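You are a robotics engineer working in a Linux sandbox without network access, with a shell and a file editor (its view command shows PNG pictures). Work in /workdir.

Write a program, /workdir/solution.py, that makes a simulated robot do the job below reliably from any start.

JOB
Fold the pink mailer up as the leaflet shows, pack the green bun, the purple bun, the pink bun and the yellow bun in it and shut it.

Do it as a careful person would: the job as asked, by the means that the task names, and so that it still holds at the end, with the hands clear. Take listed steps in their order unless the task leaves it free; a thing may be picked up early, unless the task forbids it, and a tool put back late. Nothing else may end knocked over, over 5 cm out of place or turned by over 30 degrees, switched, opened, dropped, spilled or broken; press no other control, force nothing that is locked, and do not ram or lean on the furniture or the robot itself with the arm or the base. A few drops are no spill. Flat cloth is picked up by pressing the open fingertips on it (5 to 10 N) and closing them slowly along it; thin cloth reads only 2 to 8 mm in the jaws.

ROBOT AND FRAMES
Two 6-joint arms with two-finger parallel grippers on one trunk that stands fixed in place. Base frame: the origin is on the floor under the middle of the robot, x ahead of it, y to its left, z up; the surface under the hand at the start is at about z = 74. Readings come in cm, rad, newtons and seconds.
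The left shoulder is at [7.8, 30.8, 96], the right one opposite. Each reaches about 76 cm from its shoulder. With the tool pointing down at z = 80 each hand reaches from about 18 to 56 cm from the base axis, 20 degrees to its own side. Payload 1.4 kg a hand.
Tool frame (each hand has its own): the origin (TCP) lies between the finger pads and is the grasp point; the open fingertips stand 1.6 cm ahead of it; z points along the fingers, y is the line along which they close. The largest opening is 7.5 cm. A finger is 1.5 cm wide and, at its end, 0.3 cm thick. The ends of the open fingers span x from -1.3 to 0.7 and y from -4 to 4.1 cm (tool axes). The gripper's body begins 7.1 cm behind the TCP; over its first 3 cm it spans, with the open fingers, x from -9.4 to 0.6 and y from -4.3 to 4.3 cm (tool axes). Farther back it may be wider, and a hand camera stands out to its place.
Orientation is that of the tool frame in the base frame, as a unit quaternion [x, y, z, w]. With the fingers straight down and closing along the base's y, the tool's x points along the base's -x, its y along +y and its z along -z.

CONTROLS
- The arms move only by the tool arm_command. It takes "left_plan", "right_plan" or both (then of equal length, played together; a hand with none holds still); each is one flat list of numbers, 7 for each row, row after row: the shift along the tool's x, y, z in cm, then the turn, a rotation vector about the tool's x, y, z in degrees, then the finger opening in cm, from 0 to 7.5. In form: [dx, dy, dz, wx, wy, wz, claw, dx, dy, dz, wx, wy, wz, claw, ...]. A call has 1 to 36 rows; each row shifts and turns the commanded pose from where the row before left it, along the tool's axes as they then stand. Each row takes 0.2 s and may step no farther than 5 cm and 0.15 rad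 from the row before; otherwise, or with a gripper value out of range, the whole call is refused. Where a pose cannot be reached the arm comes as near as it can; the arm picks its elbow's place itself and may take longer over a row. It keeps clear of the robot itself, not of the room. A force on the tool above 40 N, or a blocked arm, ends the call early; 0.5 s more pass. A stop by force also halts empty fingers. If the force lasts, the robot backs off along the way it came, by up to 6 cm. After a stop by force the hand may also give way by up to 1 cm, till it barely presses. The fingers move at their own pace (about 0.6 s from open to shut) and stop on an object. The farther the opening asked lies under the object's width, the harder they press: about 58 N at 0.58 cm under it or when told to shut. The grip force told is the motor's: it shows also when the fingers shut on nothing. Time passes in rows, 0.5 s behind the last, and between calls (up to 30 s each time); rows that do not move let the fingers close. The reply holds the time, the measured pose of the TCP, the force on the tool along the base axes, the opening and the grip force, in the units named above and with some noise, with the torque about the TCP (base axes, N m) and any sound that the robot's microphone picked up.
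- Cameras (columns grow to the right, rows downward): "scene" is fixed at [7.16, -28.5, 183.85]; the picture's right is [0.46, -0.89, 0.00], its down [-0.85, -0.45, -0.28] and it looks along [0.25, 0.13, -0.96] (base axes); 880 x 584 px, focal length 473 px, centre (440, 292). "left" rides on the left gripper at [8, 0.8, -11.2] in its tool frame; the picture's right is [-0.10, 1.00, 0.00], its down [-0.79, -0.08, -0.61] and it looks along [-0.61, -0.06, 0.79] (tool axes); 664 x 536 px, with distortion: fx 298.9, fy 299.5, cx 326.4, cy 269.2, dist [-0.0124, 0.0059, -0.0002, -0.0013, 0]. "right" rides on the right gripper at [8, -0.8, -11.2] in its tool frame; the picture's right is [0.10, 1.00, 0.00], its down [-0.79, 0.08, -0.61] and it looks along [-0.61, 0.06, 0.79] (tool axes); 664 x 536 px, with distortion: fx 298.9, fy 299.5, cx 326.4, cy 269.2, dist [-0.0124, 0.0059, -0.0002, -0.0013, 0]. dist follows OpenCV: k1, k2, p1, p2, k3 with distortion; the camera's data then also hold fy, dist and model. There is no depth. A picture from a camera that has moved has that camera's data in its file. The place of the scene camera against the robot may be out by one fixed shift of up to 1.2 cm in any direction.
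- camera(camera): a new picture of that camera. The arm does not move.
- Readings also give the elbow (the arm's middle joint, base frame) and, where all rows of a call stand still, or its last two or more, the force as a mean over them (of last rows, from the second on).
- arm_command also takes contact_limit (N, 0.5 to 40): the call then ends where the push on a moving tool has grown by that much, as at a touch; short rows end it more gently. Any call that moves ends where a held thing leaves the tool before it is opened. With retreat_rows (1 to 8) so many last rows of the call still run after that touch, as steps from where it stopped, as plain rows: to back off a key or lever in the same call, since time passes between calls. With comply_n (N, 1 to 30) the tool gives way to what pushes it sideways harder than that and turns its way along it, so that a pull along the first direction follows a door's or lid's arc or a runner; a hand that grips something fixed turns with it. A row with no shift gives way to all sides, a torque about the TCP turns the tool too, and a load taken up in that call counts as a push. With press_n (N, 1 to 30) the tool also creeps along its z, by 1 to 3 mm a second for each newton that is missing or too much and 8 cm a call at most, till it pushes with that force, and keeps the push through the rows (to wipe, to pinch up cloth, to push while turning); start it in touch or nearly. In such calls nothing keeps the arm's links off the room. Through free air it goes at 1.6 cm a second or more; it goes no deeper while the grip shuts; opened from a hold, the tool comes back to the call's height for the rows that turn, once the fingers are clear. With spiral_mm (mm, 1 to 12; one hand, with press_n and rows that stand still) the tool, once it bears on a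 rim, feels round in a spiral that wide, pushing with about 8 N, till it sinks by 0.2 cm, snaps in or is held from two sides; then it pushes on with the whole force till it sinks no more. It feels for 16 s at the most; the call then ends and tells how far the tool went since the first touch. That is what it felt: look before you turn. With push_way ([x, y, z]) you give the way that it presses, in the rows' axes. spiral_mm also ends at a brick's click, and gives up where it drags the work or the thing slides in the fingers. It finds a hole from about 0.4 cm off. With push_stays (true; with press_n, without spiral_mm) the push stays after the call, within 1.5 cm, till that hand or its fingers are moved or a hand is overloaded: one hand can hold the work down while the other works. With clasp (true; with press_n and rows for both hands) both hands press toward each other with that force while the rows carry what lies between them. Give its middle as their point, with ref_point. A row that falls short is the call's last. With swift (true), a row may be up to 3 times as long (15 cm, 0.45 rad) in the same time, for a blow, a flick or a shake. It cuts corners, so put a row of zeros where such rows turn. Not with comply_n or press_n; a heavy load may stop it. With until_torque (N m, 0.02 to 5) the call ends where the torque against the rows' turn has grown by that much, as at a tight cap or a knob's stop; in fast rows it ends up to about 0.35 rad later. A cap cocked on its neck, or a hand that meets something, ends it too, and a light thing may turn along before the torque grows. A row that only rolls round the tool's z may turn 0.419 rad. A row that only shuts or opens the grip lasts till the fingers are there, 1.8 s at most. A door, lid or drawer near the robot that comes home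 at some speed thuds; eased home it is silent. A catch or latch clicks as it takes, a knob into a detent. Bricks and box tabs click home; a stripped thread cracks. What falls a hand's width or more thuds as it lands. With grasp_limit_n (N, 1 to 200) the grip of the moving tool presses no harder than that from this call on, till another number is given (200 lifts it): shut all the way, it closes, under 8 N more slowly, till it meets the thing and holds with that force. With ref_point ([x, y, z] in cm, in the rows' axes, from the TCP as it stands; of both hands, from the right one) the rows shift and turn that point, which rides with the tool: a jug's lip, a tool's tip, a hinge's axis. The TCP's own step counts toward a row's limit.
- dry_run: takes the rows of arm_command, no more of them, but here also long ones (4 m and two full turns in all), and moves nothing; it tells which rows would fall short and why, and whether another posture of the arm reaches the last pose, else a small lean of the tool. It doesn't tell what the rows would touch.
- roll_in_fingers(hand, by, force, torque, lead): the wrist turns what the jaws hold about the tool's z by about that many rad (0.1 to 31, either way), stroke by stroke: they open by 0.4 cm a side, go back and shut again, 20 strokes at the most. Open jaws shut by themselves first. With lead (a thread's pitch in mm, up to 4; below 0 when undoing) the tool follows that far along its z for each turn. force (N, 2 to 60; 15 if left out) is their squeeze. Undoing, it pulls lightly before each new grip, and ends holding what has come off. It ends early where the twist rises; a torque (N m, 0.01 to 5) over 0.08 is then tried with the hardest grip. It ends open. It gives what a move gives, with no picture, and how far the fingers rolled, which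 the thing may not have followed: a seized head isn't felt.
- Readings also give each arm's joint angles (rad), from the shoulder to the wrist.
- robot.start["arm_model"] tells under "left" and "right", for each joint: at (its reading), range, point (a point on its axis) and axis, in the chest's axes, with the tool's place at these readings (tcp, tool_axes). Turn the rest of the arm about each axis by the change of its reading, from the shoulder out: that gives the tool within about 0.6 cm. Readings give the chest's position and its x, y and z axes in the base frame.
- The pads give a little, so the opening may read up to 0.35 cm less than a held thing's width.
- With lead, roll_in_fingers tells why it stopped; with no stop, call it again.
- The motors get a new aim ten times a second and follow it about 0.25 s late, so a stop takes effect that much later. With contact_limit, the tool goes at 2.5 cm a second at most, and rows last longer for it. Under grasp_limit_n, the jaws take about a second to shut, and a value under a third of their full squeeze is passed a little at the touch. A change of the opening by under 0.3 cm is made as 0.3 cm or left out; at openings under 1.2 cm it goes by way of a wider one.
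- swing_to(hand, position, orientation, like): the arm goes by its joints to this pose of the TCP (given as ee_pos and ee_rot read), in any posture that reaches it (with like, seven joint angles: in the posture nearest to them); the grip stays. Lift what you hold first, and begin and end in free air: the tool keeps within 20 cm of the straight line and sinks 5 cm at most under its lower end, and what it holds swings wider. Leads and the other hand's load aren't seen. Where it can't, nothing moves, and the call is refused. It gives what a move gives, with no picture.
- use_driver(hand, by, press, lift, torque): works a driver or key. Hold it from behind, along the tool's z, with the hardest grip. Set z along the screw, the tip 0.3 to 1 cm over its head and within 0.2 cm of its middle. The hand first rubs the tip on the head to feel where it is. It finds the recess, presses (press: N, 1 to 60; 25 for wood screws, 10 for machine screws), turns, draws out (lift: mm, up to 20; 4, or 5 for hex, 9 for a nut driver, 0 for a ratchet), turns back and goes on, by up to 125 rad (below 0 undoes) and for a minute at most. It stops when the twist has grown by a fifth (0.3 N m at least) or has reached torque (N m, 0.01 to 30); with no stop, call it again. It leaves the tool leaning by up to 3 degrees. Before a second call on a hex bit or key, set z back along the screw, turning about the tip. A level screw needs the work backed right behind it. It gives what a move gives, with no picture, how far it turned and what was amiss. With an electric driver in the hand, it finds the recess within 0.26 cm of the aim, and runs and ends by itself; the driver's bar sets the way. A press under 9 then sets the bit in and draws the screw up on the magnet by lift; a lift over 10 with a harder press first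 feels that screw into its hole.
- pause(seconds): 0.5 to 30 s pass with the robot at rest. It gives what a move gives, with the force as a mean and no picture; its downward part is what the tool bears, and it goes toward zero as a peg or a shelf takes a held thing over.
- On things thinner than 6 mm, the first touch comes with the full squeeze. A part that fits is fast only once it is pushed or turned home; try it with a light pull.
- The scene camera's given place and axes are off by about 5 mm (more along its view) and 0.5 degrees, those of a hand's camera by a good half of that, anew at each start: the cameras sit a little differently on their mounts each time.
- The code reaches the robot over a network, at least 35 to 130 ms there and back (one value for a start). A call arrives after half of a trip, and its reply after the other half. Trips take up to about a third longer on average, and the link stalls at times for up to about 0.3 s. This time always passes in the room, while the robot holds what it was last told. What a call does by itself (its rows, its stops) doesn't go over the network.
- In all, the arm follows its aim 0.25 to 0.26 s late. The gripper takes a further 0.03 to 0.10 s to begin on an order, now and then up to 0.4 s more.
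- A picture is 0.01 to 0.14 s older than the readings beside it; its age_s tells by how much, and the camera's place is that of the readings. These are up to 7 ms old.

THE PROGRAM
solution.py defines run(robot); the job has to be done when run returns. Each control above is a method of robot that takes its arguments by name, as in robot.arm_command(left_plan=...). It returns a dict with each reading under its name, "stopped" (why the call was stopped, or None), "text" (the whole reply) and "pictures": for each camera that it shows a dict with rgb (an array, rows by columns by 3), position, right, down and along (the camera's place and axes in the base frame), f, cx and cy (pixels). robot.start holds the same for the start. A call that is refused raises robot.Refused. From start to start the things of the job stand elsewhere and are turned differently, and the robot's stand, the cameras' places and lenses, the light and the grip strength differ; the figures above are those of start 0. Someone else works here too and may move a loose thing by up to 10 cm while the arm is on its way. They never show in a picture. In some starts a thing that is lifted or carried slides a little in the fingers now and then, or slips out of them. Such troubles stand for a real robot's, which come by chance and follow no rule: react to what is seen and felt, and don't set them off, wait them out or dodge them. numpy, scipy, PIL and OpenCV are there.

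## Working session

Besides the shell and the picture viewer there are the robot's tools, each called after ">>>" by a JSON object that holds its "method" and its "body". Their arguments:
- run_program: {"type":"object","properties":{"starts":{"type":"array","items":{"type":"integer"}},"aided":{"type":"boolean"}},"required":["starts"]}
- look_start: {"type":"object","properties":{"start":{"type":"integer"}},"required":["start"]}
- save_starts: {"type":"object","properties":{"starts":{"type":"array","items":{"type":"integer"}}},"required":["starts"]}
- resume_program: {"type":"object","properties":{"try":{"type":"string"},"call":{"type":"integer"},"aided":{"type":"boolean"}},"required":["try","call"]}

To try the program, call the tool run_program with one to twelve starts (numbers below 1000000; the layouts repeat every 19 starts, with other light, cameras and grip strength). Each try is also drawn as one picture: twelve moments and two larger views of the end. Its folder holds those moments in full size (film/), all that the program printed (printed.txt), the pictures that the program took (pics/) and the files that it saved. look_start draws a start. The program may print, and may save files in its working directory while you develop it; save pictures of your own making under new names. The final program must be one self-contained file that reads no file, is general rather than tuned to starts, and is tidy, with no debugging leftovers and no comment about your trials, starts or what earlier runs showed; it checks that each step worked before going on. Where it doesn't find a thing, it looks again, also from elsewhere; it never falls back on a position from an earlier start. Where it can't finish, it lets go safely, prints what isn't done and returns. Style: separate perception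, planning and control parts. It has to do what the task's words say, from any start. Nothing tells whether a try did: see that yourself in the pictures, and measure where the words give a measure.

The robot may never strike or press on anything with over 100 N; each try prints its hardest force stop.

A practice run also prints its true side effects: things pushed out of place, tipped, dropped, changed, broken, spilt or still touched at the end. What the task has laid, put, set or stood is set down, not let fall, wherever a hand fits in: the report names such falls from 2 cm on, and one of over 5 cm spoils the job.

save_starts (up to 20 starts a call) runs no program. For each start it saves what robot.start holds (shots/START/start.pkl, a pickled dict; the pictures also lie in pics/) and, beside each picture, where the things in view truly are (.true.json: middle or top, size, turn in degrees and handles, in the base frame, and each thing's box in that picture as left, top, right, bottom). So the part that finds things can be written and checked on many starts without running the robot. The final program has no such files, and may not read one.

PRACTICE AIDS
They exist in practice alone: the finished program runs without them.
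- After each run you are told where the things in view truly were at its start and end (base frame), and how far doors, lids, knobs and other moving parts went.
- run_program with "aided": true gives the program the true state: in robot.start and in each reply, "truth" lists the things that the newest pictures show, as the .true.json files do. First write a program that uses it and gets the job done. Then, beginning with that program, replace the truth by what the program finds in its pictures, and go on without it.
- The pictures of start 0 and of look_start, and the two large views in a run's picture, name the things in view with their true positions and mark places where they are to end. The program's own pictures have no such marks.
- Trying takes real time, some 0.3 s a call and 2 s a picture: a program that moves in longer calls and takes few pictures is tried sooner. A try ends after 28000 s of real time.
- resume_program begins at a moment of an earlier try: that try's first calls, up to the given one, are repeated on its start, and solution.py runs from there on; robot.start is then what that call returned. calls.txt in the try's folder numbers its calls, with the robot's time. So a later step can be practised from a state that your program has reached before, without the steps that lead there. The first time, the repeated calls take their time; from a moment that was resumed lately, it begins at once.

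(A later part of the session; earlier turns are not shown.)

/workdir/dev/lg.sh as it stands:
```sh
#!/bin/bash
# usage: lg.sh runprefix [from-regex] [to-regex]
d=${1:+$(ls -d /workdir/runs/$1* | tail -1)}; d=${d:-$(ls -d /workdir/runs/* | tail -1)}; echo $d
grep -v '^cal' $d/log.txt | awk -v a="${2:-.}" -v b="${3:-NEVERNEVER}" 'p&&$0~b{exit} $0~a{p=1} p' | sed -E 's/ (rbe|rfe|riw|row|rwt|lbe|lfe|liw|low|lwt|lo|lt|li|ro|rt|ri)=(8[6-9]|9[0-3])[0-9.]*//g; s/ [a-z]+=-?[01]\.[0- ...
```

```bash
cd /workdir/dev; ls ../runs | tr '\n' ' '; for s in 10 0 13 8; do grep checkpoint ../runs/067_start$s/log.txt | cut -c1-150 | tail -3; done
```

```text
002_start0 003_start14 004_start13 005_start13 006_start13 007_start13 008_start10 009_start10 010_start13 011_start10 011_start13 012_start10 012_start13 013_start10 014_start10 015_start10 016_start10 017_start10 018_start10 019_start10 020_start10 021_start10 022_start10 023_start13 024_start13 025_start13 026_start13 027_start13 028_start13 029_start10 030_start10 031_start10 032_start10 033_start10 034_start10 035_start10 036_start10 037_start10 038_start10 039_start10 040_start10 041_start10 042_start10 043_start10 044_start10 045_start10 046_start10 047_start10 048_start10 049_start10 050_start10 051_start10 052_start10 053_start10 054_start10 055_start10 056_start10 057_start10 058_start10 059_start10 060_start10 061_start10 062_start10 063_start10 064_start10 065_start10 066_start10 067_start0 067_start10 067_start13 067_start8 == checkpoint fold_right_front_ear_in call 250 t 382.40 (39.7 -0.1 1) bw=68.5 fw=87.3 lbe=91.2 lfe=90.1 rfe=90.3
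== checkpoint raise_right_end call 263 t 405.60 (42.5 0.1 1) bw=69.1 fw=86.4 lbe=91.1 lfe=90.1 rfe=90.3
== checkpoint raise_left_end call 283 t 438.30 (42.3 -1.9 0) bw=69.6 fw=86.7 lfe=90.1 rbe=92.0 rfe=90.2 riw=1.3 rlw=-1.2 row=39.5 rwt=1.3
== checkpoint fold_right_front_ear_in call 229 t 352.30 (39.5 0.9 0) bw=68.1 fw=87.4 lbe=90.8 lfe=90.1 rfe=90.2
== checkpoint raise_right_end call 242 t 375.10 (42.0 1.1 1) bw=68.4 fw=86.5 lbe=90.8 lfe=90.1 rfe=90.2
== checkpoint raise_left_end call 262 t 407.60 (42.0 1.0 -1) bw=68.7 fw=86.7 lbe=90.7 lfe=90.1 rbe=90.5 rfe=90.1 riw=1.3 row=38.8 rwt=1.2
== checkpoint fold_right_front_ear_in call 257 t 385.70 (38.4 -1.5 0) bw=68.1 fw=87.4 lbe=89.8 lfe=90.3 liw=0.9 llw=-1.3 lwt=0.8 rbe=91.2 rfe=90.2
== checkpoint raise_right_end call 270 t 408.80 (40.6 -1.5 1) bw=68.4 fw=87.0 lbe=89.8 lfe=90.3 liw=0.9 llw=-1.2 lwt=0.8 rbe=91.2 rfe=90.1
== checkpoint raise_left_end call 290 t 441.70 (40.5 -1.4 0) bw=69.0 fw=87.3 lbe=89.8 lfe=90.3 liw=1.4 rbe=91.2 rfe=90.1 riw=1.3 row=39.8 rwt=1.3
== checkpoint fold_right_back_ear_in call 240 t 368.10 (38.7 0.4 0) lbe=89.3 lfe=90.5 llw=0.8 rfe=-0.9 riw=0.9 rlw=-1.3 rwt=0.9
== checkpoint fold_right_front_ear_in call 267 t 408.20 (39.7 0.0 2) bw=68.2 fw=87.2 lbe=89.2 lfe=90.5 rfe=90.6
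== checkpoint raise_right_end call 298 t 455.60 (41.9 -0.5 2) bw=70.3 fw=86.8 lbe=89.2 lfe=90.4 rfe=90.6
```

```bash
cd /workdir/dev; W=230 ./lg.sh 067_start10 "## lock the left" | head -70
```

```text
/workdir/runs/067_start10
## lock the left end 0
t439 #284 led w 0.20 r p -5.2 -9.2 4.9 e 0.16 0.09 -0.13 F -1 -2 2 | (42.3 -1.7 -1) bw=69.7 fw=87.1 row=39.5
stand [40.64 -1.57 -0.78] [38.64 -3.57 11.22] 1.50
t441 #285 led w 0.20 r p -5.0 -9.0 4.9 e 0.29 0.30 -0.22 F 1 2 3 | (40.3 -3.2 11) bw=69.8 fw=87.0 row=39.5
t442 #286 led w 0.20 r p -5.2 -9.2 4.8 e 0.16 0.14 0.10 F -1 -2 12 | (40.3 -3.2 11) bw=69.8 fw=87.4 row=39.5
t446 #288 see l 39.01 -3.16 11.1 moved [0.2  0.18 0.46] share 0.65/207 f=86 b=70 lo=41 ro=39 | (40.3 -3.2 11) fw=87.5 row=39.5
t449 #290 pinch 0.20 l p 9.5 15.4 11.9 e 0.03 0.02 0.24 F -1 0 1 | (40.3 -3.2 11) fw=87.5 row=39.5
t451 #291 led w 0.20 l p 4.1 15.4 12.5 e 0.08 -0.01 0.19 F 0 4 3 | (40.3 -3.2 11) fw=87.4 llw=5.2 low=40.6 row=39.5
t456 #293 led w 0.20 l p 6.1 15.5 12.6 e 0.05 0.08 0.26 F -1 -0 -0 | (40.4 -3.2 11) fw=87.7 llw=2.3 low=40.6 row=39.5
t461 #296 see l 38.69 -2.97 10.2 moved [-0.28  0.24 -0.89] share 0.67/262 f=90 b=80 lo=41 ro=40 | (40.4 -3.2 11) bw=80.4 fw=87.4 row=39.4
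t462 #297 led w 0.20 r p -5.1 -9.3 4.9 e 0.20 0.01 -0.16 F -0 -3 4 | (40.3 -3.1 10) bw=79.9 fw=87.5 row=39.4
stand [39 -2  3] [39. -2.  3.] 1.50
t464 #298 led w 0.20 r p -5.2 -9.3 4.9 e 0.15 -0.03 -0.22 F -1 -1 2 | (40.6 -2.2 3) bw=78.9 fw=87.5 row=39.4
t465 #299 led w 0.20 r p -5.2 -9.3 4.8 e 0.17 0.05 0.07 F -2 -1 12 | (40.5 -2.1 3) bw=78.7 fw=87.5 row=39.4
t468 #301 see l 39.20 -1.82 3.1 moved [ 0.33  0.18 -0.17] share 0.68/142 f=91 b=79 lo=41 rbe=94 ro=38 | (40.5 -2.1 3) fw=87.6 low=40.5 row=39.4
t479 #304 rolled w 2.62 l p -1.2 11.6 3.1 e 0.29 -0.17 0.14 F 1 -0 2 | (40.6 -2.1 3) fw=87.5 liw=94.6 lwt=68.3 row=39.4
t482 #306 squeezed w 0.85 l p -1.2 12.4 2.9 e 0.27 -0.09 0.06 F 0 1 3 | (40.6 -2.1 3) fw=87.5 liw=111.6 lwt=68.4 row=39.4
t486 #308 drag 0.6 w 0.88 g 8 l p -1.5 12.5 3.9 e -0.01 -0.02 0.27 F -5 2 10 | (40.6 -2.1 3) fw=87.5 liw=117.7 lwt=62.0 row=39.4
t488 #309 drag 0.9 w 0.88 g 8 l p -1.5 12.5 3.7 e 0.00 -0.06 0.35 F -4 2 13 | (40.6 -2.1 3) fw=87.5 liw=117.5 lwt=62.2 row=39.3
t489 #310 drag 1.2 w 0.92 g 8 l p -1.5 12.4 3.4 e 0.05 -0.07 0.42 F -3 2 12 | (40.6 -2.1 3) fw=87.5 liw=117.3 lwt=62.4 row=39.3
t490 #311 drag 1.5 w 0.92 g 9 l p -1.4 12.5 3.2 e 0.16 0.03 0.46 F -3 2 13 | (40.6 -2.1 3) fw=87.5 liw=117.0 lwt=62.7 row=39.3
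t491 #312 drag 1.8 w 0.92 g 9 l p -1.3 12.5 2.9 e 0.24 0.00 0.46 F -3 1 14 | (40.6 -2.1 3) fw=87.5 liw=116.8 lwt=62.9 row=39.3
t492 #313 drag 2.1 w 0.92 g 9 l p -1.2 12.5 2.6 e 0.29 -0.00 0.51 F -2 2 14 | (40.6 -2.1 3) fw=87.5 liw=116.6 lwt=63.1 row=39.3
t494 #314 drag 2.4 w 0.92 g 9 l p -1.2 12.6 2.4 e 0.35 0.05 0.55 F -4 2 14 | (40.6 -2.1 3) fw=87.5 liw=116.4 lwt=63.4 row=39.3
t498 #316 drag 0.6 w 0.85 g 32 l p -1.6 12.4 3.8 e -0.04 -0.09 0.19 F -0 1 10 | (40.6 -2.1 3) fw=87.5 liw=119.6 lwt=60.0 row=39.3
t499 #317 drag 0.9 w 0.85 g 32 l p -1.5 12.5 3.7 e 0.02 0.00 0.41 F -8 4 18 | (40.6 -2.1 3) fw=87.5 liw=119.2 lwt=60.4 row=39.3
t500 #318 drag 1.2 w 0.85 g 32 l p -1.5 12.6 3.7 e 0.03 0.06 0.68 F -6 2 23 | (40.6 -2.1 3) fw=87.5 liw=118.9 lwt=60.7 row=39.3
t501 #319 drag 1.5 w 0.85 g 31 l p -1.6 12.6 3.4 e -0.03 0.13 0.73 F -8 3 28 | (40.6 -2.1 3) fw=87.5 liw=118.6 lwt=61.1 row=39.3
t503 #320 drag 1.8 w 0.85 g 32 l p -1.6 12.7 3.3 e -0.10 0.16 0.84 F -11 4 33 | (40.6 -2.1 3) fw=87.4 liw=118.3 lwt=61.4 row=39.3
t507 #322 drag 0.6 w 0.95 g 1 l p -1.6 12.4 3.7 e -0.04 -0.09 0.05 F -0 1 2 | (40.6 -2.1 3) fw=87.5 liw=118.5 lwt=60.8 row=39.3
t508 #323 drag 0.9 w 0.95 g 1 l p -1.5 12.5 3.4 e 0.04 -0.02 0.09 F 0 0 2 | (40.6 -2.1 3) fw=87.5 liw=118.5 lwt=60.9 row=39.3
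t509 #324 drag 1.2 w 0.95 g 1 l p -1.4 12.5 3.0 e 0.07 -0.02 0.01 F -1 -1 3 | (40.6 -2.1 3) fw=87.5 liw=118.5 lwt=60.9 row=39.3
t511 #325 drag 1.5 w 0.95 g 1 l p -1.4 12.5 2.8 e 0.10 0.01 0.12 F -1 -0 2 | (40.6 -2.1 3) fw=87.5 liw=118.5 lwt=61.0 row=39.3
t512 #326 drag 1.8 w 0.95 g 1 l p -1.4 12.4 2.5 e 0.10 -0.06 0.11 F 0 1 3 | (40.6 -2.1 3) fw=87.5 liw=118.5 lwt=61.0 row=39.3
t513 #327 drag 2.1 w 0.95 g 1 l p -1.4 12.4 2.3 e 0.07 -0.08 0.19 F -1 1 3 | (40.6 -2.1 3) fw=87.4 liw=116.8 lwt=62.8 row=39.3
t514 #328 drag 2.4 w 0.95 g 1 l p -1.4 12.5 2.0 e 0.10 -0.02 0.18 F -2 2 9 | (40.6 -2.1 3) fw=87.4 liw=117.7 lwt=62.0 row=39.3
t522 #335 pressed False l p -0.6 12.0 8.2 e -0.44 -0.32 0.61 F -4 0 1 | (43.1 -2.7 -3 tilt1) fw=85.6 liw=124.1 lwt=48.7 row=39.2
XX Setback('the tab of the left end did not click') lock_end:2088
## lock the left end 1
t527 #339 see s 40.04 0.83 1.0 moved [ 0.98  2.61 -2.09] share 0.41/186 f=91 b=79 t=-3 rw=-5 ro=38 | (41.8 -1.4 2) fw=77.6 liw=73.8 lwt=36.6 row=38.8
t532 #344 see lrs 40.03 -0.97 2.1 moved [-0.04 -1.8   1.13] share 0.44/753 f=91 b=79 t=-3 lw=3 ro=39 | (41.8 -1.4 2) liw=73.8 low=51.1 lwt=36.6 row=38.8
t535 #346 see r 39.37 -1.61 6.0 moved [-0.69 -0.61  3.89] share 0.45/84 f=91 b=79 l=-9 t=-4 lw=3 rfe=98 rbe=94 ro=38 | (41.8 -1.4 2) bw=77.8 fw=77.6 row=38.8
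t539 #349 pinch 0.20 r p -5.1 -9.3 5.0 e 0.05 0.02 -0.05 F -1 -0 1 | (40.8 -1.1 6) bw=75.6 fw=90.1 row=38.7
stand [39.37 -1.61  6.03] [39.37 -3.61  9.03] 1.50
t541 #350 led w 0.20 r p -5.0 -9.2 5.0 e 0.10 0.12 -0.15 F -1 0 1 | (40.7 -2.8 9) bw=75.5 fw=90.1 row=38.7
t542 #351 led w 0.20 r p -5.1 -9.3 4.9 e 0.04 -0.01 0.12 F -3 2 10 | (40.7 -2.9 9) bw=75.5 fw=90.2 row=38.7
t545 #353 see l 39.61 -6.77 8.9 moved [-0.32 -3.28 -0.21] share 0.38/183 f=91 b=79 l=-5 rfe=100 rbe=94 rw=-6 ro=34 | (40.7 -2.9 9) fw=90.3 liw=73.8 lwt=36.5 row=38.6
XX Setback('the mailer was not made out') lock_end:2081 straighten:2027 take:1755 observe:1716
## lock the left end 2
t550 #356 see s 39.43 -2.43 8.9 moved [ 0.19  1.03 -0.17] share 0.48/141 f=91 b=79 l=-4 rfe=98 rbe=94 rw=-3 ro=38 | (40.7 -2.9 9) fw=82.2 liw=73.8 lwt=36.5 row=38.6
t554 #361 see lrs 39.00 -2.53 9.2 moved [-0.44 -0.03  0.21] share 0.53/727 f=91 b=79 l=-5 rfe=95 rw=-3 ro=38 | (40.7 -2.9 9) liw=73.8 low=50.9 lwt=36.5
t558 #363 see r 38.70 -3.14 11.8 moved [-0.39 -0.55  2.68] share 0.33/124 f=91 b=79 l=-10 rfe=97 rbe=94 rw=-3 ro=38 | (40.7 -2.9 9) bw=75.5 fw=82.2 row=38.6
XX Setback('the mailer was not made out') lock_end:2079 steady:1801 take:1755 observe:1716
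## lock the left end 3
t560 #366 see sl 38.88 -2.28 8.9 moved [-0.08  0.27 -0.21] share 0.50/467 f=91 b=79 l=-5 lw=3 rfe=94 rw=-3 ro=39 | (40.7 -2.9 9) bw=75.5 fw=82.2 liw=73.8 row=38.6
t564 #371 see lrs 38.95 -2.50 9.1 moved [ 0.04 -0.23  0.12] share 0.53/730 f=91 b=79 l=-5 rfe=94 rw=-3 ro=39 | (40.7 -2.9 9) liw=73.8 low=50.9 lwt=36.5
t568 #373 see r 38.70 -3.15 11.7 moved [-0.35 -0.6   2.66] share 0.48/86 f=91 b=79 l=-5 rfe=96 rw=-3 ro=37 | (40.7 -2.9 9) bw=75.5 fw=82.2 row=38.6
t572 #375 pinch 0.20 r p -5.1 -9.3 4.9 e 0.06 -0.03 -0.14 F 0 -0 1 | (40.2 -2.9 11) bw=74.4 fw=89.9 row=38.3
stand [38.7  -3.15 11.73] [38.7  -3.15 11.73] 1.50
t573 #376 led w 0.20 r p -5.0 -9.3 4.9 e 0.09 -0.02 -0.19 F -2 -0 -0 | (40.2 -2.9 11) bw=74.4 fw=89.8 row=38.3
t574 #377 led w 0.20 r p -5.1 -9.3 4.8 e 0.03 0.00 0.11 F 1 -1 9 | (40.2 -2.9 11) bw=74.4 fw=90.1 row=38.3
t578 #379 see l 38.33 -6.57 13.2 moved [-1.1  -3.29  1.45] share 0.27/159 f=91 b=79 l=-14 rfe=96 rw=-5 ro=34 | (40.2 -2.9 11) fw=90.1 liw=73.8 lwt=36.5 row=38.3
XX Setback('the mailer was not made out') lock_end:2081 straighten:2027 take:1755 observe:1716
```

```bash
cd /workdir/dev; ls ../runs/067_start10/pics | tail -40 | tr '\n' ' '; for r in 037 038 039 040; do W=210 ./lg.sh ${r}_start10 | head -40; done
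```

```text
346_left.json 346_left.png 376_left.json 376_left.png 381_scene.json 381_scene.png 384_left.json 384_left.png 385_right.json 385_right.png 386_scene.json 386_scene.png 388_right.json 388_right.png 395_left.json 395_left.png 398_scene.json 398_scene.png 401_left.json 401_left.png 402_right.json 402_right.png 403_scene.json 403_scene.png 405_right.json 405_right.png 407_scene.json 407_scene.png 408_left.json 408_left.png 411_left.json 411_left.png 412_right.json 412_right.png 413_scene.json 413_scene.png 415_right.json 415_right.png 421_left.json 421_left.png /workdir/runs/037_start10
t342 #176 led w 0.20 l p -5.6 9.5 5.0 e -0.18 0.23 -0.05 F 1 2 6 | (41.2 2.2 -5) bw=80.3 fw=86.4
best pose left 0 1.50
t350 #181 see lr 39.67 2.40 -4.8 moved [-0.2  -0.09 -0.24] share 0.73/421 f=84 b=80 rfe=96 ro=39 | (41.2 2.2 -5) bw=80.3 fw=82.7
t353 #183 around l p -0.5 12.6 3.1 e -0.20 0.14 -0.24 F -1 1 1 | (41.2 2.2 -5) bw=80.3 fw=82.7
t356 #185 pinched w 0.24 g 29.6 l p -0.4 12.6 3.1 e -0.10 0.07 -0.22 F 0 -0 0 | (41.2 2.2 -5) bw=80.3 fw=82.7
t358 #187 down w 0.27 g 7.2 l p -0.3 12.5 2.9 e -0.03 0.01 0.05 F -3 1 5 | (41.2 2.2 -5) bw=80.7 fw=83.2
t359 #189 down w 0.31 g 7.3 l p -0.2 12.6 2.7 e 0.15 0.07 0.19 F -2 -0 8 | (41.3 2.1 -5) bw=82.2 fw=85.6
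t360 #191 down w 0.27 g 7.5 l p -0.0 12.6 2.4 e 0.28 0.08 0.26 F -3 -0 6 | (41.3 2.1 -5) bw=83.9 fw=89.4
t362 #193 tight w 0.20 g 52.7 l p -0.0 12.6 2.3 e 0.26 0.09 0.24 F -3 0 9 | (41.3 2.1 -5) bw=84.0 fw=89.4
== checkpoint both call 193 t 362.20 (41.3 2.1 -5) bw=84.0 fw=89.4
t365 #195 see r 39.98 2.35 -5.5 moved [ 0.31 -0.02 -0.66] share 0.69/109 f=91 b=85 rfe=97 ro=42 rt=3 ri=3 | (41.3 2.1 -5) fw=89.5 row=39.8
t373 #198 rolled 55 w 6.22 g 0.3 r p -1.4 -13.0 8.0 e 0.07 -0.09 0.22 F 1 -2 1 | (41.3 2.1 -6) rfe=94.1 riw=13.1 rwt=29.2
t376 #200 rolled 95 w 5.03 g 0.0 r p -1.4 -11.7 7.0 e 0.13 0.11 0.28 F -1 -1 1 | (41.3 2.1 -6) rfe=94.1 riw=10.6 rwt=76.1
t377 #202 rolled 125 w 3.67 g 0.6 r p -1.3 -11.4 6.4 e 0.20 0.28 0.43 F -1 -1 2 | (41.4 2.2 -5) rfe=94.1 riw=25.0
t379 #204 rolled 155 w 2.28 g 1.2 r p -1.2 -11.9 5.4 e 0.30 0.12 0.40 F -1 -1 5 | (41.4 2.2 -5) rfe=94.1 riw=62.1
t381 #206 rolled 170 w 1.73 g 18.5 r p -1.2 -12.1 5.2 e 0.32 0.24 0.52 F -3 -2 12 | (41.4 2.2 -5) riw=74.5
t382 #208 squeezed w 1.70 r p -1.2 -12.2 5.2 e 0.37 0.32 0.66 F -5 -2 16 | (41.4 2.2 -5) riw=76.1
== checkpoint roll1 call 208 t 382.40 (41.4 2.2 -5) riw=76.1
best pose right 0 1.50
t386 #211  r p -11.1 -22.5 26.9 e 0.19 0.03 -0.13 F -0 1 0 | (41.3 2.2 -6) bw=84.1 fw=89.6
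/workdir/runs/038_start10
t365 #195 see r 39.96 2.42 -5.4 moved [ 0.28  0.04 -0.57] share 0.66/108 f=91 b=85 rfe=97 ro=41 rt=3 ri=4 | (41.3 2.1 -5) fw=89.5 row=39.8
t374 #197 rolled 95 w 5.51 g 0.1 r p -1.4 -11.6 7.0 e 0.14 0.02 0.24 F -1 -1 1 | (41.3 2.1 -6) rfe=94.1 riw=11.4 rwt=76.0
t376 #198 rolled 125 w 4.59 g 0.0 r p -1.2 -10.8 6.1 e 0.29 0.29 0.35 F -1 -2 3 | (41.3 2.1 -6) rfe=94.1 riw=25.3
t378 #199 rolled 155 w 3.16 g 0.5 r p -1.3 -11.5 3.6 e 0.24 0.03 0.32 F -1 1 2 | (41.3 2.2 -6) rfe=94.1 riw=61.7
== checkpoint low call 199 t 378.00 (41.3 2.2 -6) rfe=94.1 riw=61.7
t378 #200 rolled 162 w 2.62 g 1.1 r p -1.3 -11.8 3.2 e 0.18 -0.01 0.24 F -1 0 3 | (41.4 2.2 -6) riw=69.2
t380 #201 rolled 169 w 2.18 g 14.2 r p -1.3 -12.0 3.1 e 0.21 0.05 0.35 F -4 -3 15 | (41.4 2.2 -6) riw=83.9 rwt=81.8
t381 #202 rolled 175 w 2.01 g 13.9 r p -1.3 -12.1 3.1 e 0.25 0.17 0.38 F -4 -2 15 | (41.4 2.2 -6) rwt=78.7
t382 #203 squeezed w 1.63 r p -1.3 -12.3 3.1 e 0.25 0.20 0.37 F -3 -1 13 | (41.4 2.2 -6) riw=98.8 rwt=72.7
== checkpoint roll1 call 203 t 382.30 (41.4 2.2 -6) riw=98.8 rwt=72.7
best pose right 0 1.50
t387 #206  r p -11.2 -22.4 26.9 e 0.19 0.09 -0.11 F -0 -0 -1 | (41.2 2.1 -7) bw=84.1 fw=89.6
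/workdir/runs/039_start10
t383 #204 shut20 w 0.88 g 27.1 r p -1.3 -12.6 3.1 e 0.24 -0.11 0.34 F -3 -2 11 | (41.4 2.2 -6) riw=109.5 rwt=70.6
t384 #205 up w 0.88 g 26.1 r p -1.3 -12.6 3.2 e 0.25 -0.05 0.09 F -3 0 2 | (41.4 2.2 -6) riw=109.3 rwt=70.8
t386 #206 shut35 w 0.85 g 37.4 r p -1.3 -12.5 3.2 e 0.21 -0.02 0.08 F 0 0 4 | (41.4 2.2 -6) riw=109.3 rwt=70.8
t387 #207 ease w 1.26 g 0.0 r p -1.5 -12.6 3.0 e 0.03 -0.08 -0.03 F 0 0 1 | (41.4 2.2 -6) riw=104.9 rwt=74.2
== checkpoint roll2 call 207 t 387.90 (41.4 2.2 -6) riw=104.9 rwt=74.2
t390 #208 open w 2.96 g 0.0 r p -5.0 -12.4 9.2 e -0.17 0.10 -0.05 F 0 1 -2 | (41.4 2.2 -6) riw=104.4 rwt=74.7
best pose right 0 1.50
t392 #210  r p -11.5 -22.7 27.0 e -0.12 -0.21 -0.00 F -1 -1 -1 | (41.4 2.2 -6) bw=84.1 fw=89.6
/workdir/runs/040_start10
t390 #208 open w 2.45 g 0.0 r p -5.4 -12.4 10.1 e -0.13 0.12 -0.06 F 0 0 -0 | (41.4 2.2 -6) riw=104.3 rwt=74.8
t390 #209 see r 39.87 2.40 -5.4 moved [-0.08 -0.02  0.02] share 0.69/179 f=90 b=85 rfe=97 rt=75 ri=105 | (41.4 2.2 -6) riw=104.3 rwt=74.8
t393 #211 press 6.7 w 0.00 g 40.8 r p -0.0 -12.2 8.6 e 0.14 0.06 0.17 F 0 0 -1 | (41.4 2.2 -6) riw=103.9 rwt=75.2
  !! call 212 ['heard: click']
t394 #212 press 6.4 w 0.00 g 40.5 r p -0.0 -12.2 8.4 e 0.14 0.06 0.28 F -1 0 6 | (41.4 2.2 -6) riw=97.9 rwt=81.4
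t395 #213 press 6.1 w 0.00 g 40.8 r p -0.0 -12.2 8.2 e 0.14 0.15 0.39 F -3 0 10 | (41.4 2.2 -6)
t396 #214 press 5.8 w 0.00 g 41.0 r p -0.0 -12.2 8.1 e 0.13 0.11 0.59 F -5 -1 17 | (41.4 2.2 -6)
t397 #215 press 5.5 w 0.00 g 40.8 r p -0.0 -12.2 8.0 e 0.17 0.08 0.80 F -6 -2 22 | (41.4 2.2 -6)
t398 #216 off w 0.00 g 41.4 r p -0.3 -12.4 10.5 e -0.08 -0.14 -0.26 F 1 0 0 | (41.4 2.2 -6)
== checkpoint seat call 216 t 398.40 (41.4 2.2 -6)
best pose right 0 1.50
best pose left 0 1.50
t405 #222 see lrs 39.86 2.39 -5.6 moved [-0.02 -0.01 -0.24] share 0.65/802 f=92 b=88 rfe=96 rbe=84 rt=75 ri=104 | (41.4 2.2 -6)
t405 #222  r p -11.2 -22.4 26.8 e 0.07 0.07 -0.21 F 0 1 -0 | (41.4 2.2 -6)
== checkpoint end1 call 222 t 405.60 (41.4 2.2 -6)
```

```bash
cd /workdir/dev; for r in 041 042 043 044; do W=190 ./lg.sh ${r}_start10 | tail -22; done
```

```text
stand [39.98  2.35 -5.53] [39.98  2.35 -5.53] 1.50
t413 #228 led w 0.24 r p -5.3 -9.3 5.1 e -0.01 0.01 -0.04 F 1 -0 1 | (41.4 2.2 -6 tilt1) bw=88.0 fw=89.6
t414 #229 led w 0.24 r p -5.4 -9.3 5.0 e -0.05 -0.02 0.44 F -1 -2 11 | (41.4 2.2 -6 tilt1) bw=88.0 fw=89.6
t415 #230 led w 0.24 r p -3.3 -9.4 8.0 e -0.09 -0.09 -0.03 F -2 -1 -0 | (41.7 2.1 -6 tilt16) bw=88.0 fw=89.7
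t418 #232 see l 41.18 1.60 -6.6 moved [ 1.26 -0.63 -1.05] share 0.46/204 b=12 f=88 b=82 lw=-3 | (41.7 2.2 -6 tilt16) fw=89.7
t423 #235 led w 0.24 r p -5.2 -9.2 5.0 e 0.16 0.07 0.47 F 0 -1 11 | (41.8 2.1 -6 tilt2) fw=89.5 liw=6.9 low=12.9 lwt=7.7
t423 #235 under l p -4.1 25.1 3.8 e -0.06 0.14 -0.31 F 0 2 -1 | (41.8 2.1 -6 tilt2) fw=89.5 liw=6.9 low=12.9 lwt=7.7
t427 #237 upright l p -1.8 14.1 11.2 e -0.27 -0.04 -0.26 F 1 1 -1 | (41.9 2.1 -7 tilt1) liw=5.5 lwt=6.3
t430 #239 see l 40.39 2.55 -6.4 moved [ 0.39  0.24 -0.89] share 0.57/147 f=91 b=88 lo=43 lt=4 li=4 | (41.9 2.1 -7 tilt1) fw=88.3 low=41.4
t431 #240 led w 0.24 r p -5.3 -9.3 5.1 e -0.02 0.03 0.03 F -1 -1 -1 | (41.9 2.4 -7 tilt1) fw=88.3 low=41.3
stand [40.39  2.55 -6.41] [39.39 -1.45  2.59] 0.95
t433 #241 led w 0.24 r p -5.1 -8.8 5.1 e 0.25 0.55 -0.07 F 0 3 5 | (40.9 -0.8 2 tilt1) bw=88.3 fw=88.3
t434 #242 led w 0.24 r p -5.1 -8.8 5.0 e 0.18 0.49 0.44 F -0 3 16 | (40.9 -0.8 2 tilt1) bw=88.3 fw=88.3
t435 #244 see l 39.40 -0.70 2.5 moved [ 0.05  0.75 -0.07] share 0.60/136 f=92 b=88 lbe=85 lo=41 lt=3 li=3 | (40.9 -0.8 2 tilt1) fw=88.3 low=41.3
t445 #246 rolled w 2.58 l p -1.2 11.8 3.4 e 0.34 0.02 0.50 F -6 3 18 | (41.0 -0.9 2) liw=62.9 lwt=96.8
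t448 #247 squeezed w 0.85 l p -1.2 12.6 3.1 e 0.30 0.05 0.23 F -1 -0 6 | (41.0 -1.0 2) liw=111.2 lwt=68.8
t449 #248 eased w 1.26 l p -1.5 12.5 2.6 e -0.01 -0.04 0.03 F 1 0 1 | (41.0 -1.0 2) liw=108.6 lwt=69.6
t452 #250 see l 39.48 -0.90 2.3 moved [ 0.07 -0.2  -0.19] share 0.72/159 f=89 b=88 lbe=85 lt=81 li=105 | (41.0 -1.0 2) fw=87.8 liw=108.4 lwt=69.6
t456 #253 pressed False l p -0.2 12.3 8.2 e -0.11 0.05 0.47 F -5 1 17 | (41.0 -1.0 2) liw=107.7 lwt=70.0
best pose left 0 1.50
t459 #257 see ls 39.38 -0.77 2.3 moved [-0.1   0.13 -0.  ] share 0.52/409 f=91 b=88 lbe=82 lo=84 | (41.0 -1.0 2) bw=88.3 fw=87.8
== checkpoint tray call 257 t 459.90 (41.0 -1.0 2) bw=88.3 fw=87.8
/workdir/runs/042_start10
t450 #249 lim 12 w 0.85 g 36.5 False l p -1.2 12.7 3.0 e 0.00 -0.00 0.00 F -0 -0 6 | (41.0 -1.0 2) fw=87.8 liw=111.2 lwt=68.8
t452 #250 lim 5 w 0.85 g 36.2 False l p -1.2 12.7 3.0 e 0.00 -0.00 0.00 F -1 -0 6 | (41.0 -1.0 2) fw=87.8 liw=111.2 lwt=68.8
t453 #251 lim 2 w 0.85 g 36.0 False l p -1.2 12.7 3.0 e 0.00 -0.00 0.00 F -0 -0 6 | (41.0 -1.0 2) fw=87.8 liw=111.3 lwt=68.8
t455 #252 lim 1 w 0.85 g 36.1 False l p -1.2 12.7 3.0 e 0.00 -0.01 0.00 F -0 0 5 | (41.0 -1.0 2) fw=87.8 liw=111.3 lwt=68.8
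t456 #253 dz -0.2 w 0.85 g 36.6 False l p -1.3 12.7 3.0 e -0.01 -0.00 0.17 F -1 1 7 | (41.0 -1.0 2) fw=87.8 liw=111.3 lwt=68.8
t458 #254 dz -0.4 w 0.85 g 36.3 False l p -1.3 12.6 3.0 e -0.03 -0.05 0.32 F -5 2 14 | (41.0 -1.0 2) fw=87.8 liw=111.2 lwt=68.8
t459 #255 dz -0.6 w 0.85 g 36.6 False l p -1.3 12.6 2.9 e -0.04 -0.03 0.48 F -5 2 19 | (41.0 -1.0 2) fw=87.8 liw=111.2 lwt=68.8
t460 #256 dz 0.0 w 0.85 g 36.1 False l p -1.2 12.6 3.0 e 0.02 -0.05 -0.03 F -5 2 8 | (41.0 -1.0 2) fw=87.8 liw=111.2 lwt=68.9
t462 #257 dz -0.6 w 0.85 g 36.1 False l p -1.3 12.7 2.9 e -0.03 0.01 0.41 F -7 2 26 | (41.0 -1.0 2) fw=87.7 liw=111.1 lwt=69.0
/workdir/runs/043_start10
t449 #249 open w 1.67 g 0.2 False l p -1.5 12.5 3.3 e -0.29 -0.12 -0.35 F 1 -1 -1 | (41.0 -1.0 2) fw=87.9 liw=106.6 lwt=69.6
t451 #250 lim w 1.12 g 2.6 False l p -1.6 12.5 3.4 e -0.34 -0.16 -0.28 F -0 0 -0 | (41.0 -1.0 2) fw=88.0 liw=108.3 lwt=69.5
t453 #251 lim w 1.12 g 1.9 False l p -1.6 12.5 3.4 e -0.35 -0.15 -0.28 F 0 0 0 | (41.0 -1.0 2) fw=88.0 liw=108.3 lwt=69.5
t454 #252 lim w 1.09 g 2.6 False l p -1.6 12.5 3.4 e -0.35 -0.15 -0.28 F 0 0 -0 | (41.0 -1.0 2) fw=88.0 liw=108.3 lwt=69.5
t456 #253 lim w 1.09 g 1.7 False l p -1.6 12.5 3.4 e -0.35 -0.15 -0.28 F -0 0 -0 | (41.0 -1.0 2) fw=88.0 liw=108.4 lwt=69.5
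t457 #254 dz 0.3 w 1.09 g 2.0 False l p -1.6 12.5 3.2 e -0.32 -0.16 -0.17 F -2 1 4 | (41.0 -1.0 2) fw=87.7 liw=108.4 lwt=69.5
t458 #255 dz 0.0 w 1.09 g 1.6 False l p -1.5 12.6 3.0 e -0.28 -0.10 -0.08 F -1 1 4 | (41.0 -1.0 2) fw=87.7 liw=108.6 lwt=69.6
t460 #256 dz -0.3 w 0.85 g 34.1 False l p -1.5 12.6 2.5 e -0.21 -0.07 -0.26 F -0 0 4 | (41.0 -1.0 2) fw=87.8 liw=106.9 lwt=73.3
t462 #257 dz -0.6 w 0.85 g 34.1 False l p -1.5 12.6 2.4 e -0.24 -0.07 -0.06 F -2 1 13 | (41.0 -1.0 2) fw=87.8 liw=106.9 lwt=73.3
t463 #258 dz 0.0 w 0.85 g 34.3 False l p -1.4 12.6 2.6 e -0.16 -0.10 -0.46 F 0 -0 -5 | (41.0 -1.0 2) fw=87.8 liw=107.0 lwt=73.3
t465 #259 dz -0.6 w 0.85 g 34.2 False l p -1.5 12.6 2.4 e -0.21 -0.04 -0.00 F -2 1 7 | (41.0 -1.0 2) fw=87.8 liw=106.9 lwt=73.3
/workdir/runs/044_start10
t449 #249 open w 1.67 g 0.0 False l p -1.7 12.6 4.1 e -0.44 -0.09 -0.39 F 0 -0 -1 | (41.0 -1.0 2) fw=87.9 liw=106.6 lwt=69.6
t451 #250 shut w 0.88 g 22.6 False l p -1.7 12.6 4.1 e -0.45 -0.05 -0.37 F 1 -0 -0 | (40.9 -0.9 3) fw=88.1 liw=110.9 lwt=69.1
t452 #251 dz 0.9 w 0.88 g 22.1 False l p -1.7 12.7 3.9 e -0.46 -0.01 -0.04 F -2 1 12 | (41.0 -1.0 3) fw=87.8 liw=110.9 lwt=69.2
t454 #252 dz 0.4 w 0.88 g 22.9 False l p -1.7 12.7 3.8 e -0.43 0.04 0.32 F -7 2 24 | (41.0 -1.0 3) fw=87.7 liw=108.2 lwt=72.0
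  !! call 253 ['heard: click']
t455 #253 dz 0.0 w 0.88 g 23.1 True l p -1.8 12.8 3.4 e -0.54 0.12 0.35 F -10 3 29 | (41.0 -1.0 3) fw=87.7 liw=100.2 lwt=80.1
t456 #254 dz -0.4 w 0.92 g 24.7 False l p -1.8 12.8 3.1 e -0.57 0.16 0.46 F -11 3 34 | (41.0 -1.0 3) fw=87.7 liw=94.1
t457 #255 dz -0.7 w 0.92 g 23.9 False l p -1.7 12.8 2.9 e -0.49 0.14 0.59 F -12 3 34 | (41.0 -1.0 2) fw=87.7
t460 #256 dz 1.4 w 0.88 g 24.0 False l p -1.5 12.6 3.8 e -0.26 -0.02 -0.67 F 0 -1 -1 | (41.0 -1.0 3) fw=88.1
t461 #257 dz 0.4 w 0.88 g 23.7 False l p -1.6 12.7 3.4 e -0.33 0.01 -0.04 F -4 2 15 | (41.0 -1.0 3) fw=87.9
t463 #258 dz -0.7 w 0.92 g 23.4 False l p -1.7 12.8 2.8 e -0.49 0.13 0.49 F -12 4 32 | (41.0 -1.0 2) fw=87.9
```

```bash
cd /workdir/dev; cat src/32_track.py; cat src/38_planbuns.py
```

```text
def _rims():
    """Points on the rims of all panels: panel, point, outward way, the panel beyond it or -1 at a cut edge."""
    names, rows = list(SHAPES), []
    for index, polygon in enumerate(SHAPES.values()):
        turning = np.sign(cv2.contourArea(polygon.astype(np.float32), oriented=True))
        for point, way in zip(*along_rim(polygon, 0.6)):
            out = turning * np.array([way[1], -way[0]])
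            beyond = [i for i, name in enumerate(names) if i != index and
                      cv2.pointPolygonTest(SHAPES[name].astype(np.float32), tuple(point + 0.14 * out), False) > 0]
            rows.append((index, *point, *out, beyond[0] if beyond else -1))
    rows = np.array(rows)
    return rows[:, 0].astype(int), rows[:, 1:3], rows[:, 3:5], rows[:, 5].astype(int)


RIM_PANEL, RIM_POINT, RIM_OUT, RIM_BEYOND = _rims()
FACES = [ConvexHull(polygon).equations for polygon in SHAPES.values()]


class Outline:
    """The edges of the modelled mailer that a camera should see, and how they look in its picture."""

    def __init__(self, view, mailer, only=SHAPES):
        self.view = view
        frames, eye = mailer.frames(), view.pose[:3, 3]
        eyes = np.einsum("kji,kj->ki", frames[:, :3, :3], eye - frames[:, :3, 3])
        above = eyes[:, 2] > CARD / 2
        cut = RIM_BEYOND < 0
        toward = eyes[RIM_PANEL] - np.c_[RIM_POINT, np.full(len(cut), CARD / 2)]
        side_shows = cut & (np.einsum("ij,ij->i", toward[:, :2], RIM_OUT) > 0.3 * np.linalg.norm(toward, axis=1))
        tucked = [name for name in mailer.locked() if name.endswith("ear")]
        wanted = np.isin(RIM_PANEL, [list(SHAPES).index(name) for name in only if name not in tucked])
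        near = np.flatnonzero(wanted & (cut | (above[RIM_PANEL] != above[RIM_BEYOND])))
        far = np.flatnonzero(wanted & side_shows)
        rim, is_far = np.r_[near, far], np.r_[np.zeros(len(near), bool), np.ones(len(far), bool)]
        self.panel = RIM_PANEL[rim]
        up = np.where(above[self.panel] != is_far, 1.0, -1.0)
        self.flat = np.c_[RIM_POINT[rim], CARD / 2 * (1 + up)]
        out = np.c_[RIM_OUT[rim], np.zeros(len(rim))]
        points = self.points(frames)
        self.pixels, depth = view.project(points)
        way = view.project(self.points(frames, np.cross(out, (0, 0, 0.05))))[0] - self.pixels
        self.length = np.minimum(np.linalg.norm(way, axis=1) / 0.05 * depth / view.f, 1.0)
        self.normal = way[:, ::-1] * (1, -1) / (np.linalg.norm(way, axis=1)[:, None] + 1e-9)
        darker = np.where(side_shows[rim, None], np.outer(-up, (0, 0, 1)), out)
        darker = view.project(self.points(frames, 0.05 * darker))[0] - self.pixels
        self.normal *= np.sign(np.einsum("ij,ij->i", darker, self.normal))[:, None]
        self.scale = view.f / np.maximum(depth, 1)
        keep = view.holds(self.pixels, 6) & (depth > 4) & (self.length > 0.25) & ~self._hidden(frames, eyes, points)
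        on_card = self._crossings(frames, eyes, points + 0.15 * up[:, None] * frames[self.panel, :3, 2])[0]
        keep &= ~is_far | on_card.any(0)
        for name in ("panel", "flat", "pixels", "normal", "length", "scale"):
            setattr(self, name, getattr(self, name)[keep])

    def points(self, frames, offset=0.0):
        return np.einsum("nij,nj->ni", frames[self.panel, :3, :3], self.flat + offset) + frames[self.panel, :3, 3]

    def _crossings(self, frames, eyes, points):
        """For each panel and point: does the line of sight meet the panel, and how far before the point."""
        meets, before = [], []
        for frame, eye, face in zip(frames, eyes, FACES):
            way = apply(inverse(frame), points) - eye
            share = (CARD / 2 - eye[2]) / np.where(np.abs(way[:, 2]) < 1e-6, 1e-6, way[:, 2])
            hit = eye[:2] + way[:, :2] * share[:, None]
            meets.append(((hit @ face[:, :2].T + face[:, 2]).max(1) < 0) & (share > 0))
            before.append((1 - share) * np.linalg.norm(way, axis=1))
        return np.array(meets) & (np.arange(len(frames))[:, None] != self.panel), np.array(before)

    def _hidden(self, frames, eyes, points):
        meets, before = self._crossings(frames, eyes, points)
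        return (meets & (before > 0.35)).any(0)

    def strengths(self, reach):
        """Offsets along each edge's normal (pixels), and how much each looks like the card's border."""
        steps = np.arange(-reach - 3, reach + 8.1, 1.0)
        pixels = self.pixels[:, None] + steps[:, None] * self.normal[:, None]
        light, pink, dull = (sample(layer, pixels) for layer in (self.view.light, self.view.pink, self.view.dull))

        def at(layer, offset):
            return layer[:, 3 + offset:layer.shape[1] - 8 + offset]

        fall = at(light, -1) - at(light, 1)
        change = np.maximum(fall, -0.5 * fall) + 0.12 * (at(pink, -1) - at(pink, 1))
        change = np.where(self.view.holds(at(pixels, 0), 2), change, 0)
        padded = np.pad(change, ((0, 0), (1, 1)), mode="edge")
        peak = (change >= padded[:, :-2]) & (change >= padded[:, 2:])
        bend = np.minimum(padded[:, :-2] - 2 * change + padded[:, 2:], -1e-6)
        offsets = at(steps[None], 0) + np.clip(0.5 * (padded[:, :-2] - padded[:, 2:]) / bend, -0.5, 0.5)
        robot = np.minimum(at(dull, 4), at(dull, 8))
        return offsets, peak * np.clip((change - 0.04) / 0.16, 0, 1) * at(pink, -3) * (1 - robot)

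    def covered(self):
        """Edge points before which there is neither card nor table."""
        inside = self.pixels - 3 * self.normal
        return sample(self.view.pink, inside) + sample(self.view.wood, inside) < 0.3

    def support(self, slack=0.12):
        """How well the picture bears out each edge point, from 0 to 1."""
        spread = np.hypot(0.9, slack * self.scale)[:, None]
        offsets, strength = self.strengths(int(2.5 * spread.max(initial=1)) + 1)
        return (strength * np.exp(-0.5 * (offsets / spread) ** 2)).max(1, initial=0)


def silhouette_score(views, mailer):
    """Card less table inside the mailer's silhouette, in square cm."""
    score = 0.0
    corners = [apply(mailer.frame(name), np.c_[polygon, np.full(len(polygon), CARD / 2)]) for name, polygon in SHAPES.items()]
    for view in views:
        pixels, depth = view.project(np.vstack(corners))
        mask = np.zeros(view.votes.shape, np.uint8)
        for polygon in np.split(np.round((pixels - 1.5) * 4).astype(np.int32), np.cumsum([len(c) for c in corners[:-1]])):
            cv2.fillPoly(mask, [polygon], 1, shift=4)
        score += float((view.votes * mask).sum()) * (4 * np.linalg.norm(view.pose[:3, 3] - view.centre) / view.f) ** 2
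    return score


def search_mailer(views, mailer):
    """The place on the table, within a hand's width or two, at which the silhouette fits best."""
    for view in views:
        view.votes = cv2.resize(view.pink - view.wood, None, fx=0.25, fy=0.25, interpolation=cv2.INTER_AREA)
        view.centre = mailer.pose[:3, 3]
    for step in (6, 4, 3, 2, 1.2, 0.7, 0.4):
        tried = [mailer.moved(mailer.pose @ shift(step * i, step * j, 0) @ turn("z", 2.5 * step * k))
                 for i in (0, -1, 1) for j in (0, -1, 1) for k in (0, -1, 1)]
        mailer = max(tried, key=lambda m: silhouette_score(views, m))
    return mailer


def scan_crease(views, mailer, name, angles):
    """The angle of one crease that the pictures bear out best, and the length of edge (cm) that speaks for it."""
    carried = [n for n in SHAPES if name in lineage(n)]
    scores = []
    for angle in angles:
        outlines = [Outline(view, mailer.folded({name: angle}), carried) for view in views]
        scores.append(sum(0.6 * ((o.support(0.18) - 0.3) * o.length)[~o.covered()].sum() for o in outlines))
    return float(angles[int(np.argmax(scores))]), max(scores)


class Fit:
    """The mailer's model pulled onto the edges in some pictures.

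    Unknowns: the mailer's place on the table, its creases, and a small error of each camera's pose.
    """
    CAMERA_SPREAD = np.array([0.12, 0.12, 0.12, 0.3, 0.3, 0.3])

    def __init__(self, views, mailer, spreads, place_spread=(0.7, 0.7, 2.0), reaches=(0.9, 0.6, 0.35, 0.2, 0.12, 0.1)):
        self.views, self.first, self.names = views, mailer, list(spreads)
        self.told = [view.pose for view in views]
        spread = np.concatenate([place_spread, list(spreads.values())] + [self.CAMERA_SPREAD] * len(views))
        x = np.zeros(len(spread))
        for reach in reaches:
            slope, miss = self._linearise(x, spread, reach)
            normal = slope.T @ slope + np.eye(len(x))
            x = x + spread * np.linalg.solve(normal, slope.T @ miss - x / spread)
        self.mailer, cameras = self._model(x)
        doubt = spread * np.sqrt(np.diag(np.linalg.inv(normal)))
        self.place_doubt, self.doubt = doubt[:3], dict(zip(self.names, doubt[3:]))
        self.camera_errors = x[3 + len(self.names):].reshape(-1, 6)
        support, panels = [], []
        for view, camera, told in zip(views, cameras, self.told):
            view.pose = camera
            outline = Outline(view, self.mailer)
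            support.append(outline.support()[~outline.covered()])
            panels.append(outline.panel[~outline.covered()])
            view.pose = told
        self.cameras, self.support, self.panels = cameras, np.concatenate(support), np.concatenate(panels)

    def share(self, names=SHAPES):
        """The share of these panels' visible edges that was found, and the length of those edges (cm)."""
        chosen = self.support[np.isin(self.panels, [list(SHAPES).index(n) for n in names])]
        return (float(chosen.mean()) if len(chosen) else 0.0), 0.6 * len(chosen)

    def _model(self, x):
        angles = {name: self.first.angles[name] + change for name, change in zip(self.names, x[3:])}
        mailer = self.first.folded(angles).moved(self.first.pose @ shift(x[0], x[1], 0) @ turn("z", x[2]))
        return mailer, [told @ twist(e) for told, e in zip(self.told, x[3 + len(self.names):].reshape(-1, 6))]

    def _linearise(self, x, spread, reach):
        mailer, cameras = self._model(x)
        nudged = [self._model(x + 0.01 * spread * e) for e in np.eye(len(x))]
        nudged = [(m.frames(), c) for m, c in nudged]
        slopes, misses = [], []
        for i, view in enumerate(self.views):
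            view.pose = cameras[i]
            outline = Outline(view, mailer)
            view.pose = self.told[i]
            width = np.hypot(1.0, reach * outline.scale)[:, None]
            offsets, strength = outline.strengths(int(min(2.5 * width.max(initial=1), 45)) + 1)
            weights = strength * np.exp(-0.5 * (offsets / width) ** 2)
            total = weights.sum(1) + 1e-9
            miss = (weights * offsets).sum(1) / total
            scatter = (weights * (offsets - miss[:, None]) ** 2).sum(1) / total
            trust = np.sqrt(outline.length * total / (total + 0.3) / (1 + (0.08 * outline.scale) ** 2 + 2 * scatter)) / 1.5
            moved = np.array([view.project(outline.points(frames), c[i])[0] - outline.pixels for frames, c in nudged])
            slopes.append(np.einsum("knj,nj->nk", moved, outline.normal) / 0.01 * trust[:, None])
            misses.append(miss * trust)
        return np.vstack(slopes), np.concatenate(misses)


BUN_PLACES = {"green": (7.6, 8.15), "purple": (2.0, 2.72), "pink": (-3.5, -2.72), "yellow": (-8.6, -8.15)}
BUN_ROW, BUN_TILT = 1.3, 17.0
PACK_LEANS, TABLE_LEANS = (0, 10, 20, 30), (0, 10, 20, -10, 30, -20, 40, -30, 48, 54, 58)


def bun_grip(hand, heading, lean):
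    """The tool in a bun's frame: from above, and leaning back toward its camera. A flat reach holds with the very tips."""
    return turn("z", heading) @ place((0, 0, 2.75 if abs(lean) > 30 else 3.0), upright(hand, 0, lean), (-0.3, 0, 0.5 + max(lean - 40, 0) / 25))


def bun_look(hand, heading, lean):
    """The tool in a bun's frame while its camera looks down on the bun before that grip."""
    return turn("z", heading) @ shift(-0.36 * max(lean - 25, 0), 0, 0) @ bun_grip(hand, 0, min(lean, 25)) @ shift(0, 0, -7)


def bun_place(hand, mailer, y):
    """A bun on its front edge in the mailer, so that the wrist keeps off the lid. At heading 0 the camera is toward the hand's own end."""
    return mailer.pose @ shift(BUN_ROW - BUN / 2, y, CARD) @ turn("y", -BUN_TILT) @ shift(BUN / 2, 0, 0) @ turn("z", -90 * SIDE[hand])


def within_reach(world, hand, pose):
    """The pose, drawn toward the shoulder if the elbow would be all but straight."""
    inward = unit((arm_foot(hand)[:3, 3] - pose[:3, 3]) * (1, 1, 0))
    for by in np.arange(0, 2.1, 0.25):
        q = world.cal[hand].joints_for(shift(*by * inward) @ pose)
        if q is not None and q[2] > JOINT_LOW[2] + 0.08:
            break
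    return shift(*by * inward) @ pose


def pick_score(world, hand, colour, pose):
    """Room for taking or leaving a bun on the table at this pose of the tool, and for looking at it first."""
    return min(world.hand_score(hand, world.mailer, pose @ shift(0, 0, -back), 7.5, without=[colour]) for back in (0, 7))


def best_pick(world, colour, leans):
    """The best way to take a bun: (score, heading, lean). Fingers that come a little askew square it up."""
    hand, best = hand_for(world.buns[colour]), (-9.0, 0, 0)
    for skew, lean, heading in itertools.product((0, 12, -12, 24, -24), leans, (0, 90, -90, 180)):
        cost = 0.004 * abs(lean) + 0.0002 * abs(heading) + 0.015 * abs(skew)
        if 1.0 - cost > best[0]:
            score = pick_score(world, hand, colour, world.buns[colour] @ bun_grip(hand, heading + skew, lean))
            best = max(best, (min(score, 1.0) - cost, heading + skew, lean))
    return best


def hand_for(thing):
    return "left" if thing[1, 3] > 0 else "right"


def packing_poses(hand, mailer, colour, lean):
    """The tool over the mailer with a bun, low in it, and at the bun's place."""
    enter, spot = (bun_place(hand, mailer, y) @ bun_grip(hand, 0, lean) for y in BUN_PLACES[colour])
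    return [shift(*mailer.pose[:3, :3] @ (-1.0, 0, 8.0)) @ enter, shift(0, 0, 0.8) @ enter, spot]


def lookouts():
    """Hands and their poses for looking over all of the table."""
    for (x, y), hand in itertools.product(((40, 36), (52, 22), (30, 22), (50, 44), (28, 50), (42, 6)), HANDS):
        yield hand, place((x, y * SIDE[hand], TABLE + 27), upright(hand, 0, 40 if x > 35 else 25))


def in_the_way(bun):
    """Is a bun where the mailer and the hands will be while it is folded?"""
    return abs(bun[1, 3]) < 41 and bun[0, 3] < 62


def best_siding(world, hand, colour, lean, near):
    """A free place for a bun at the hand's side of the table, close to where it is now."""
    others = [pose[:2, 3] for name, pose in world.buns.items() if name != colour] + [(0, 0)]
    card, best = cKDTree(world.mailer.dots()[:, :2]), (-9.0, None)
    for x, y, yaw in itertools.product((32, 38, 44, 50), (45, 49), (0, 45, 90, -45, 135, 180)):
        spot = on_table(x, SIDE[hand] * y, SIDE[hand] * yaw)
        free = min(np.linalg.norm(others - spot[:2, 3], axis=1).min() - 9, card.query(spot[:2, 3])[0] - 5,
                   x - world.table_edge - 4, world.table_sides[hand] - y - 4, 1.0)
        cost = 0.005 * np.linalg.norm(spot[:2, 3] - near[:2, 3]) + 0.001 * abs(yaw) + 0.03 * (49 - y)
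        if free - cost > best[0]:
            score = min(free, pick_score(world, hand, colour, spot @ bun_grip(hand, 0, lean))) - cost
            best = max(best, (score, spot), key=lambda found: found[0])
    note("siding", colour, "%.2f" % best[0], pose3(best[1]))  # DEV
    return best[1]
```

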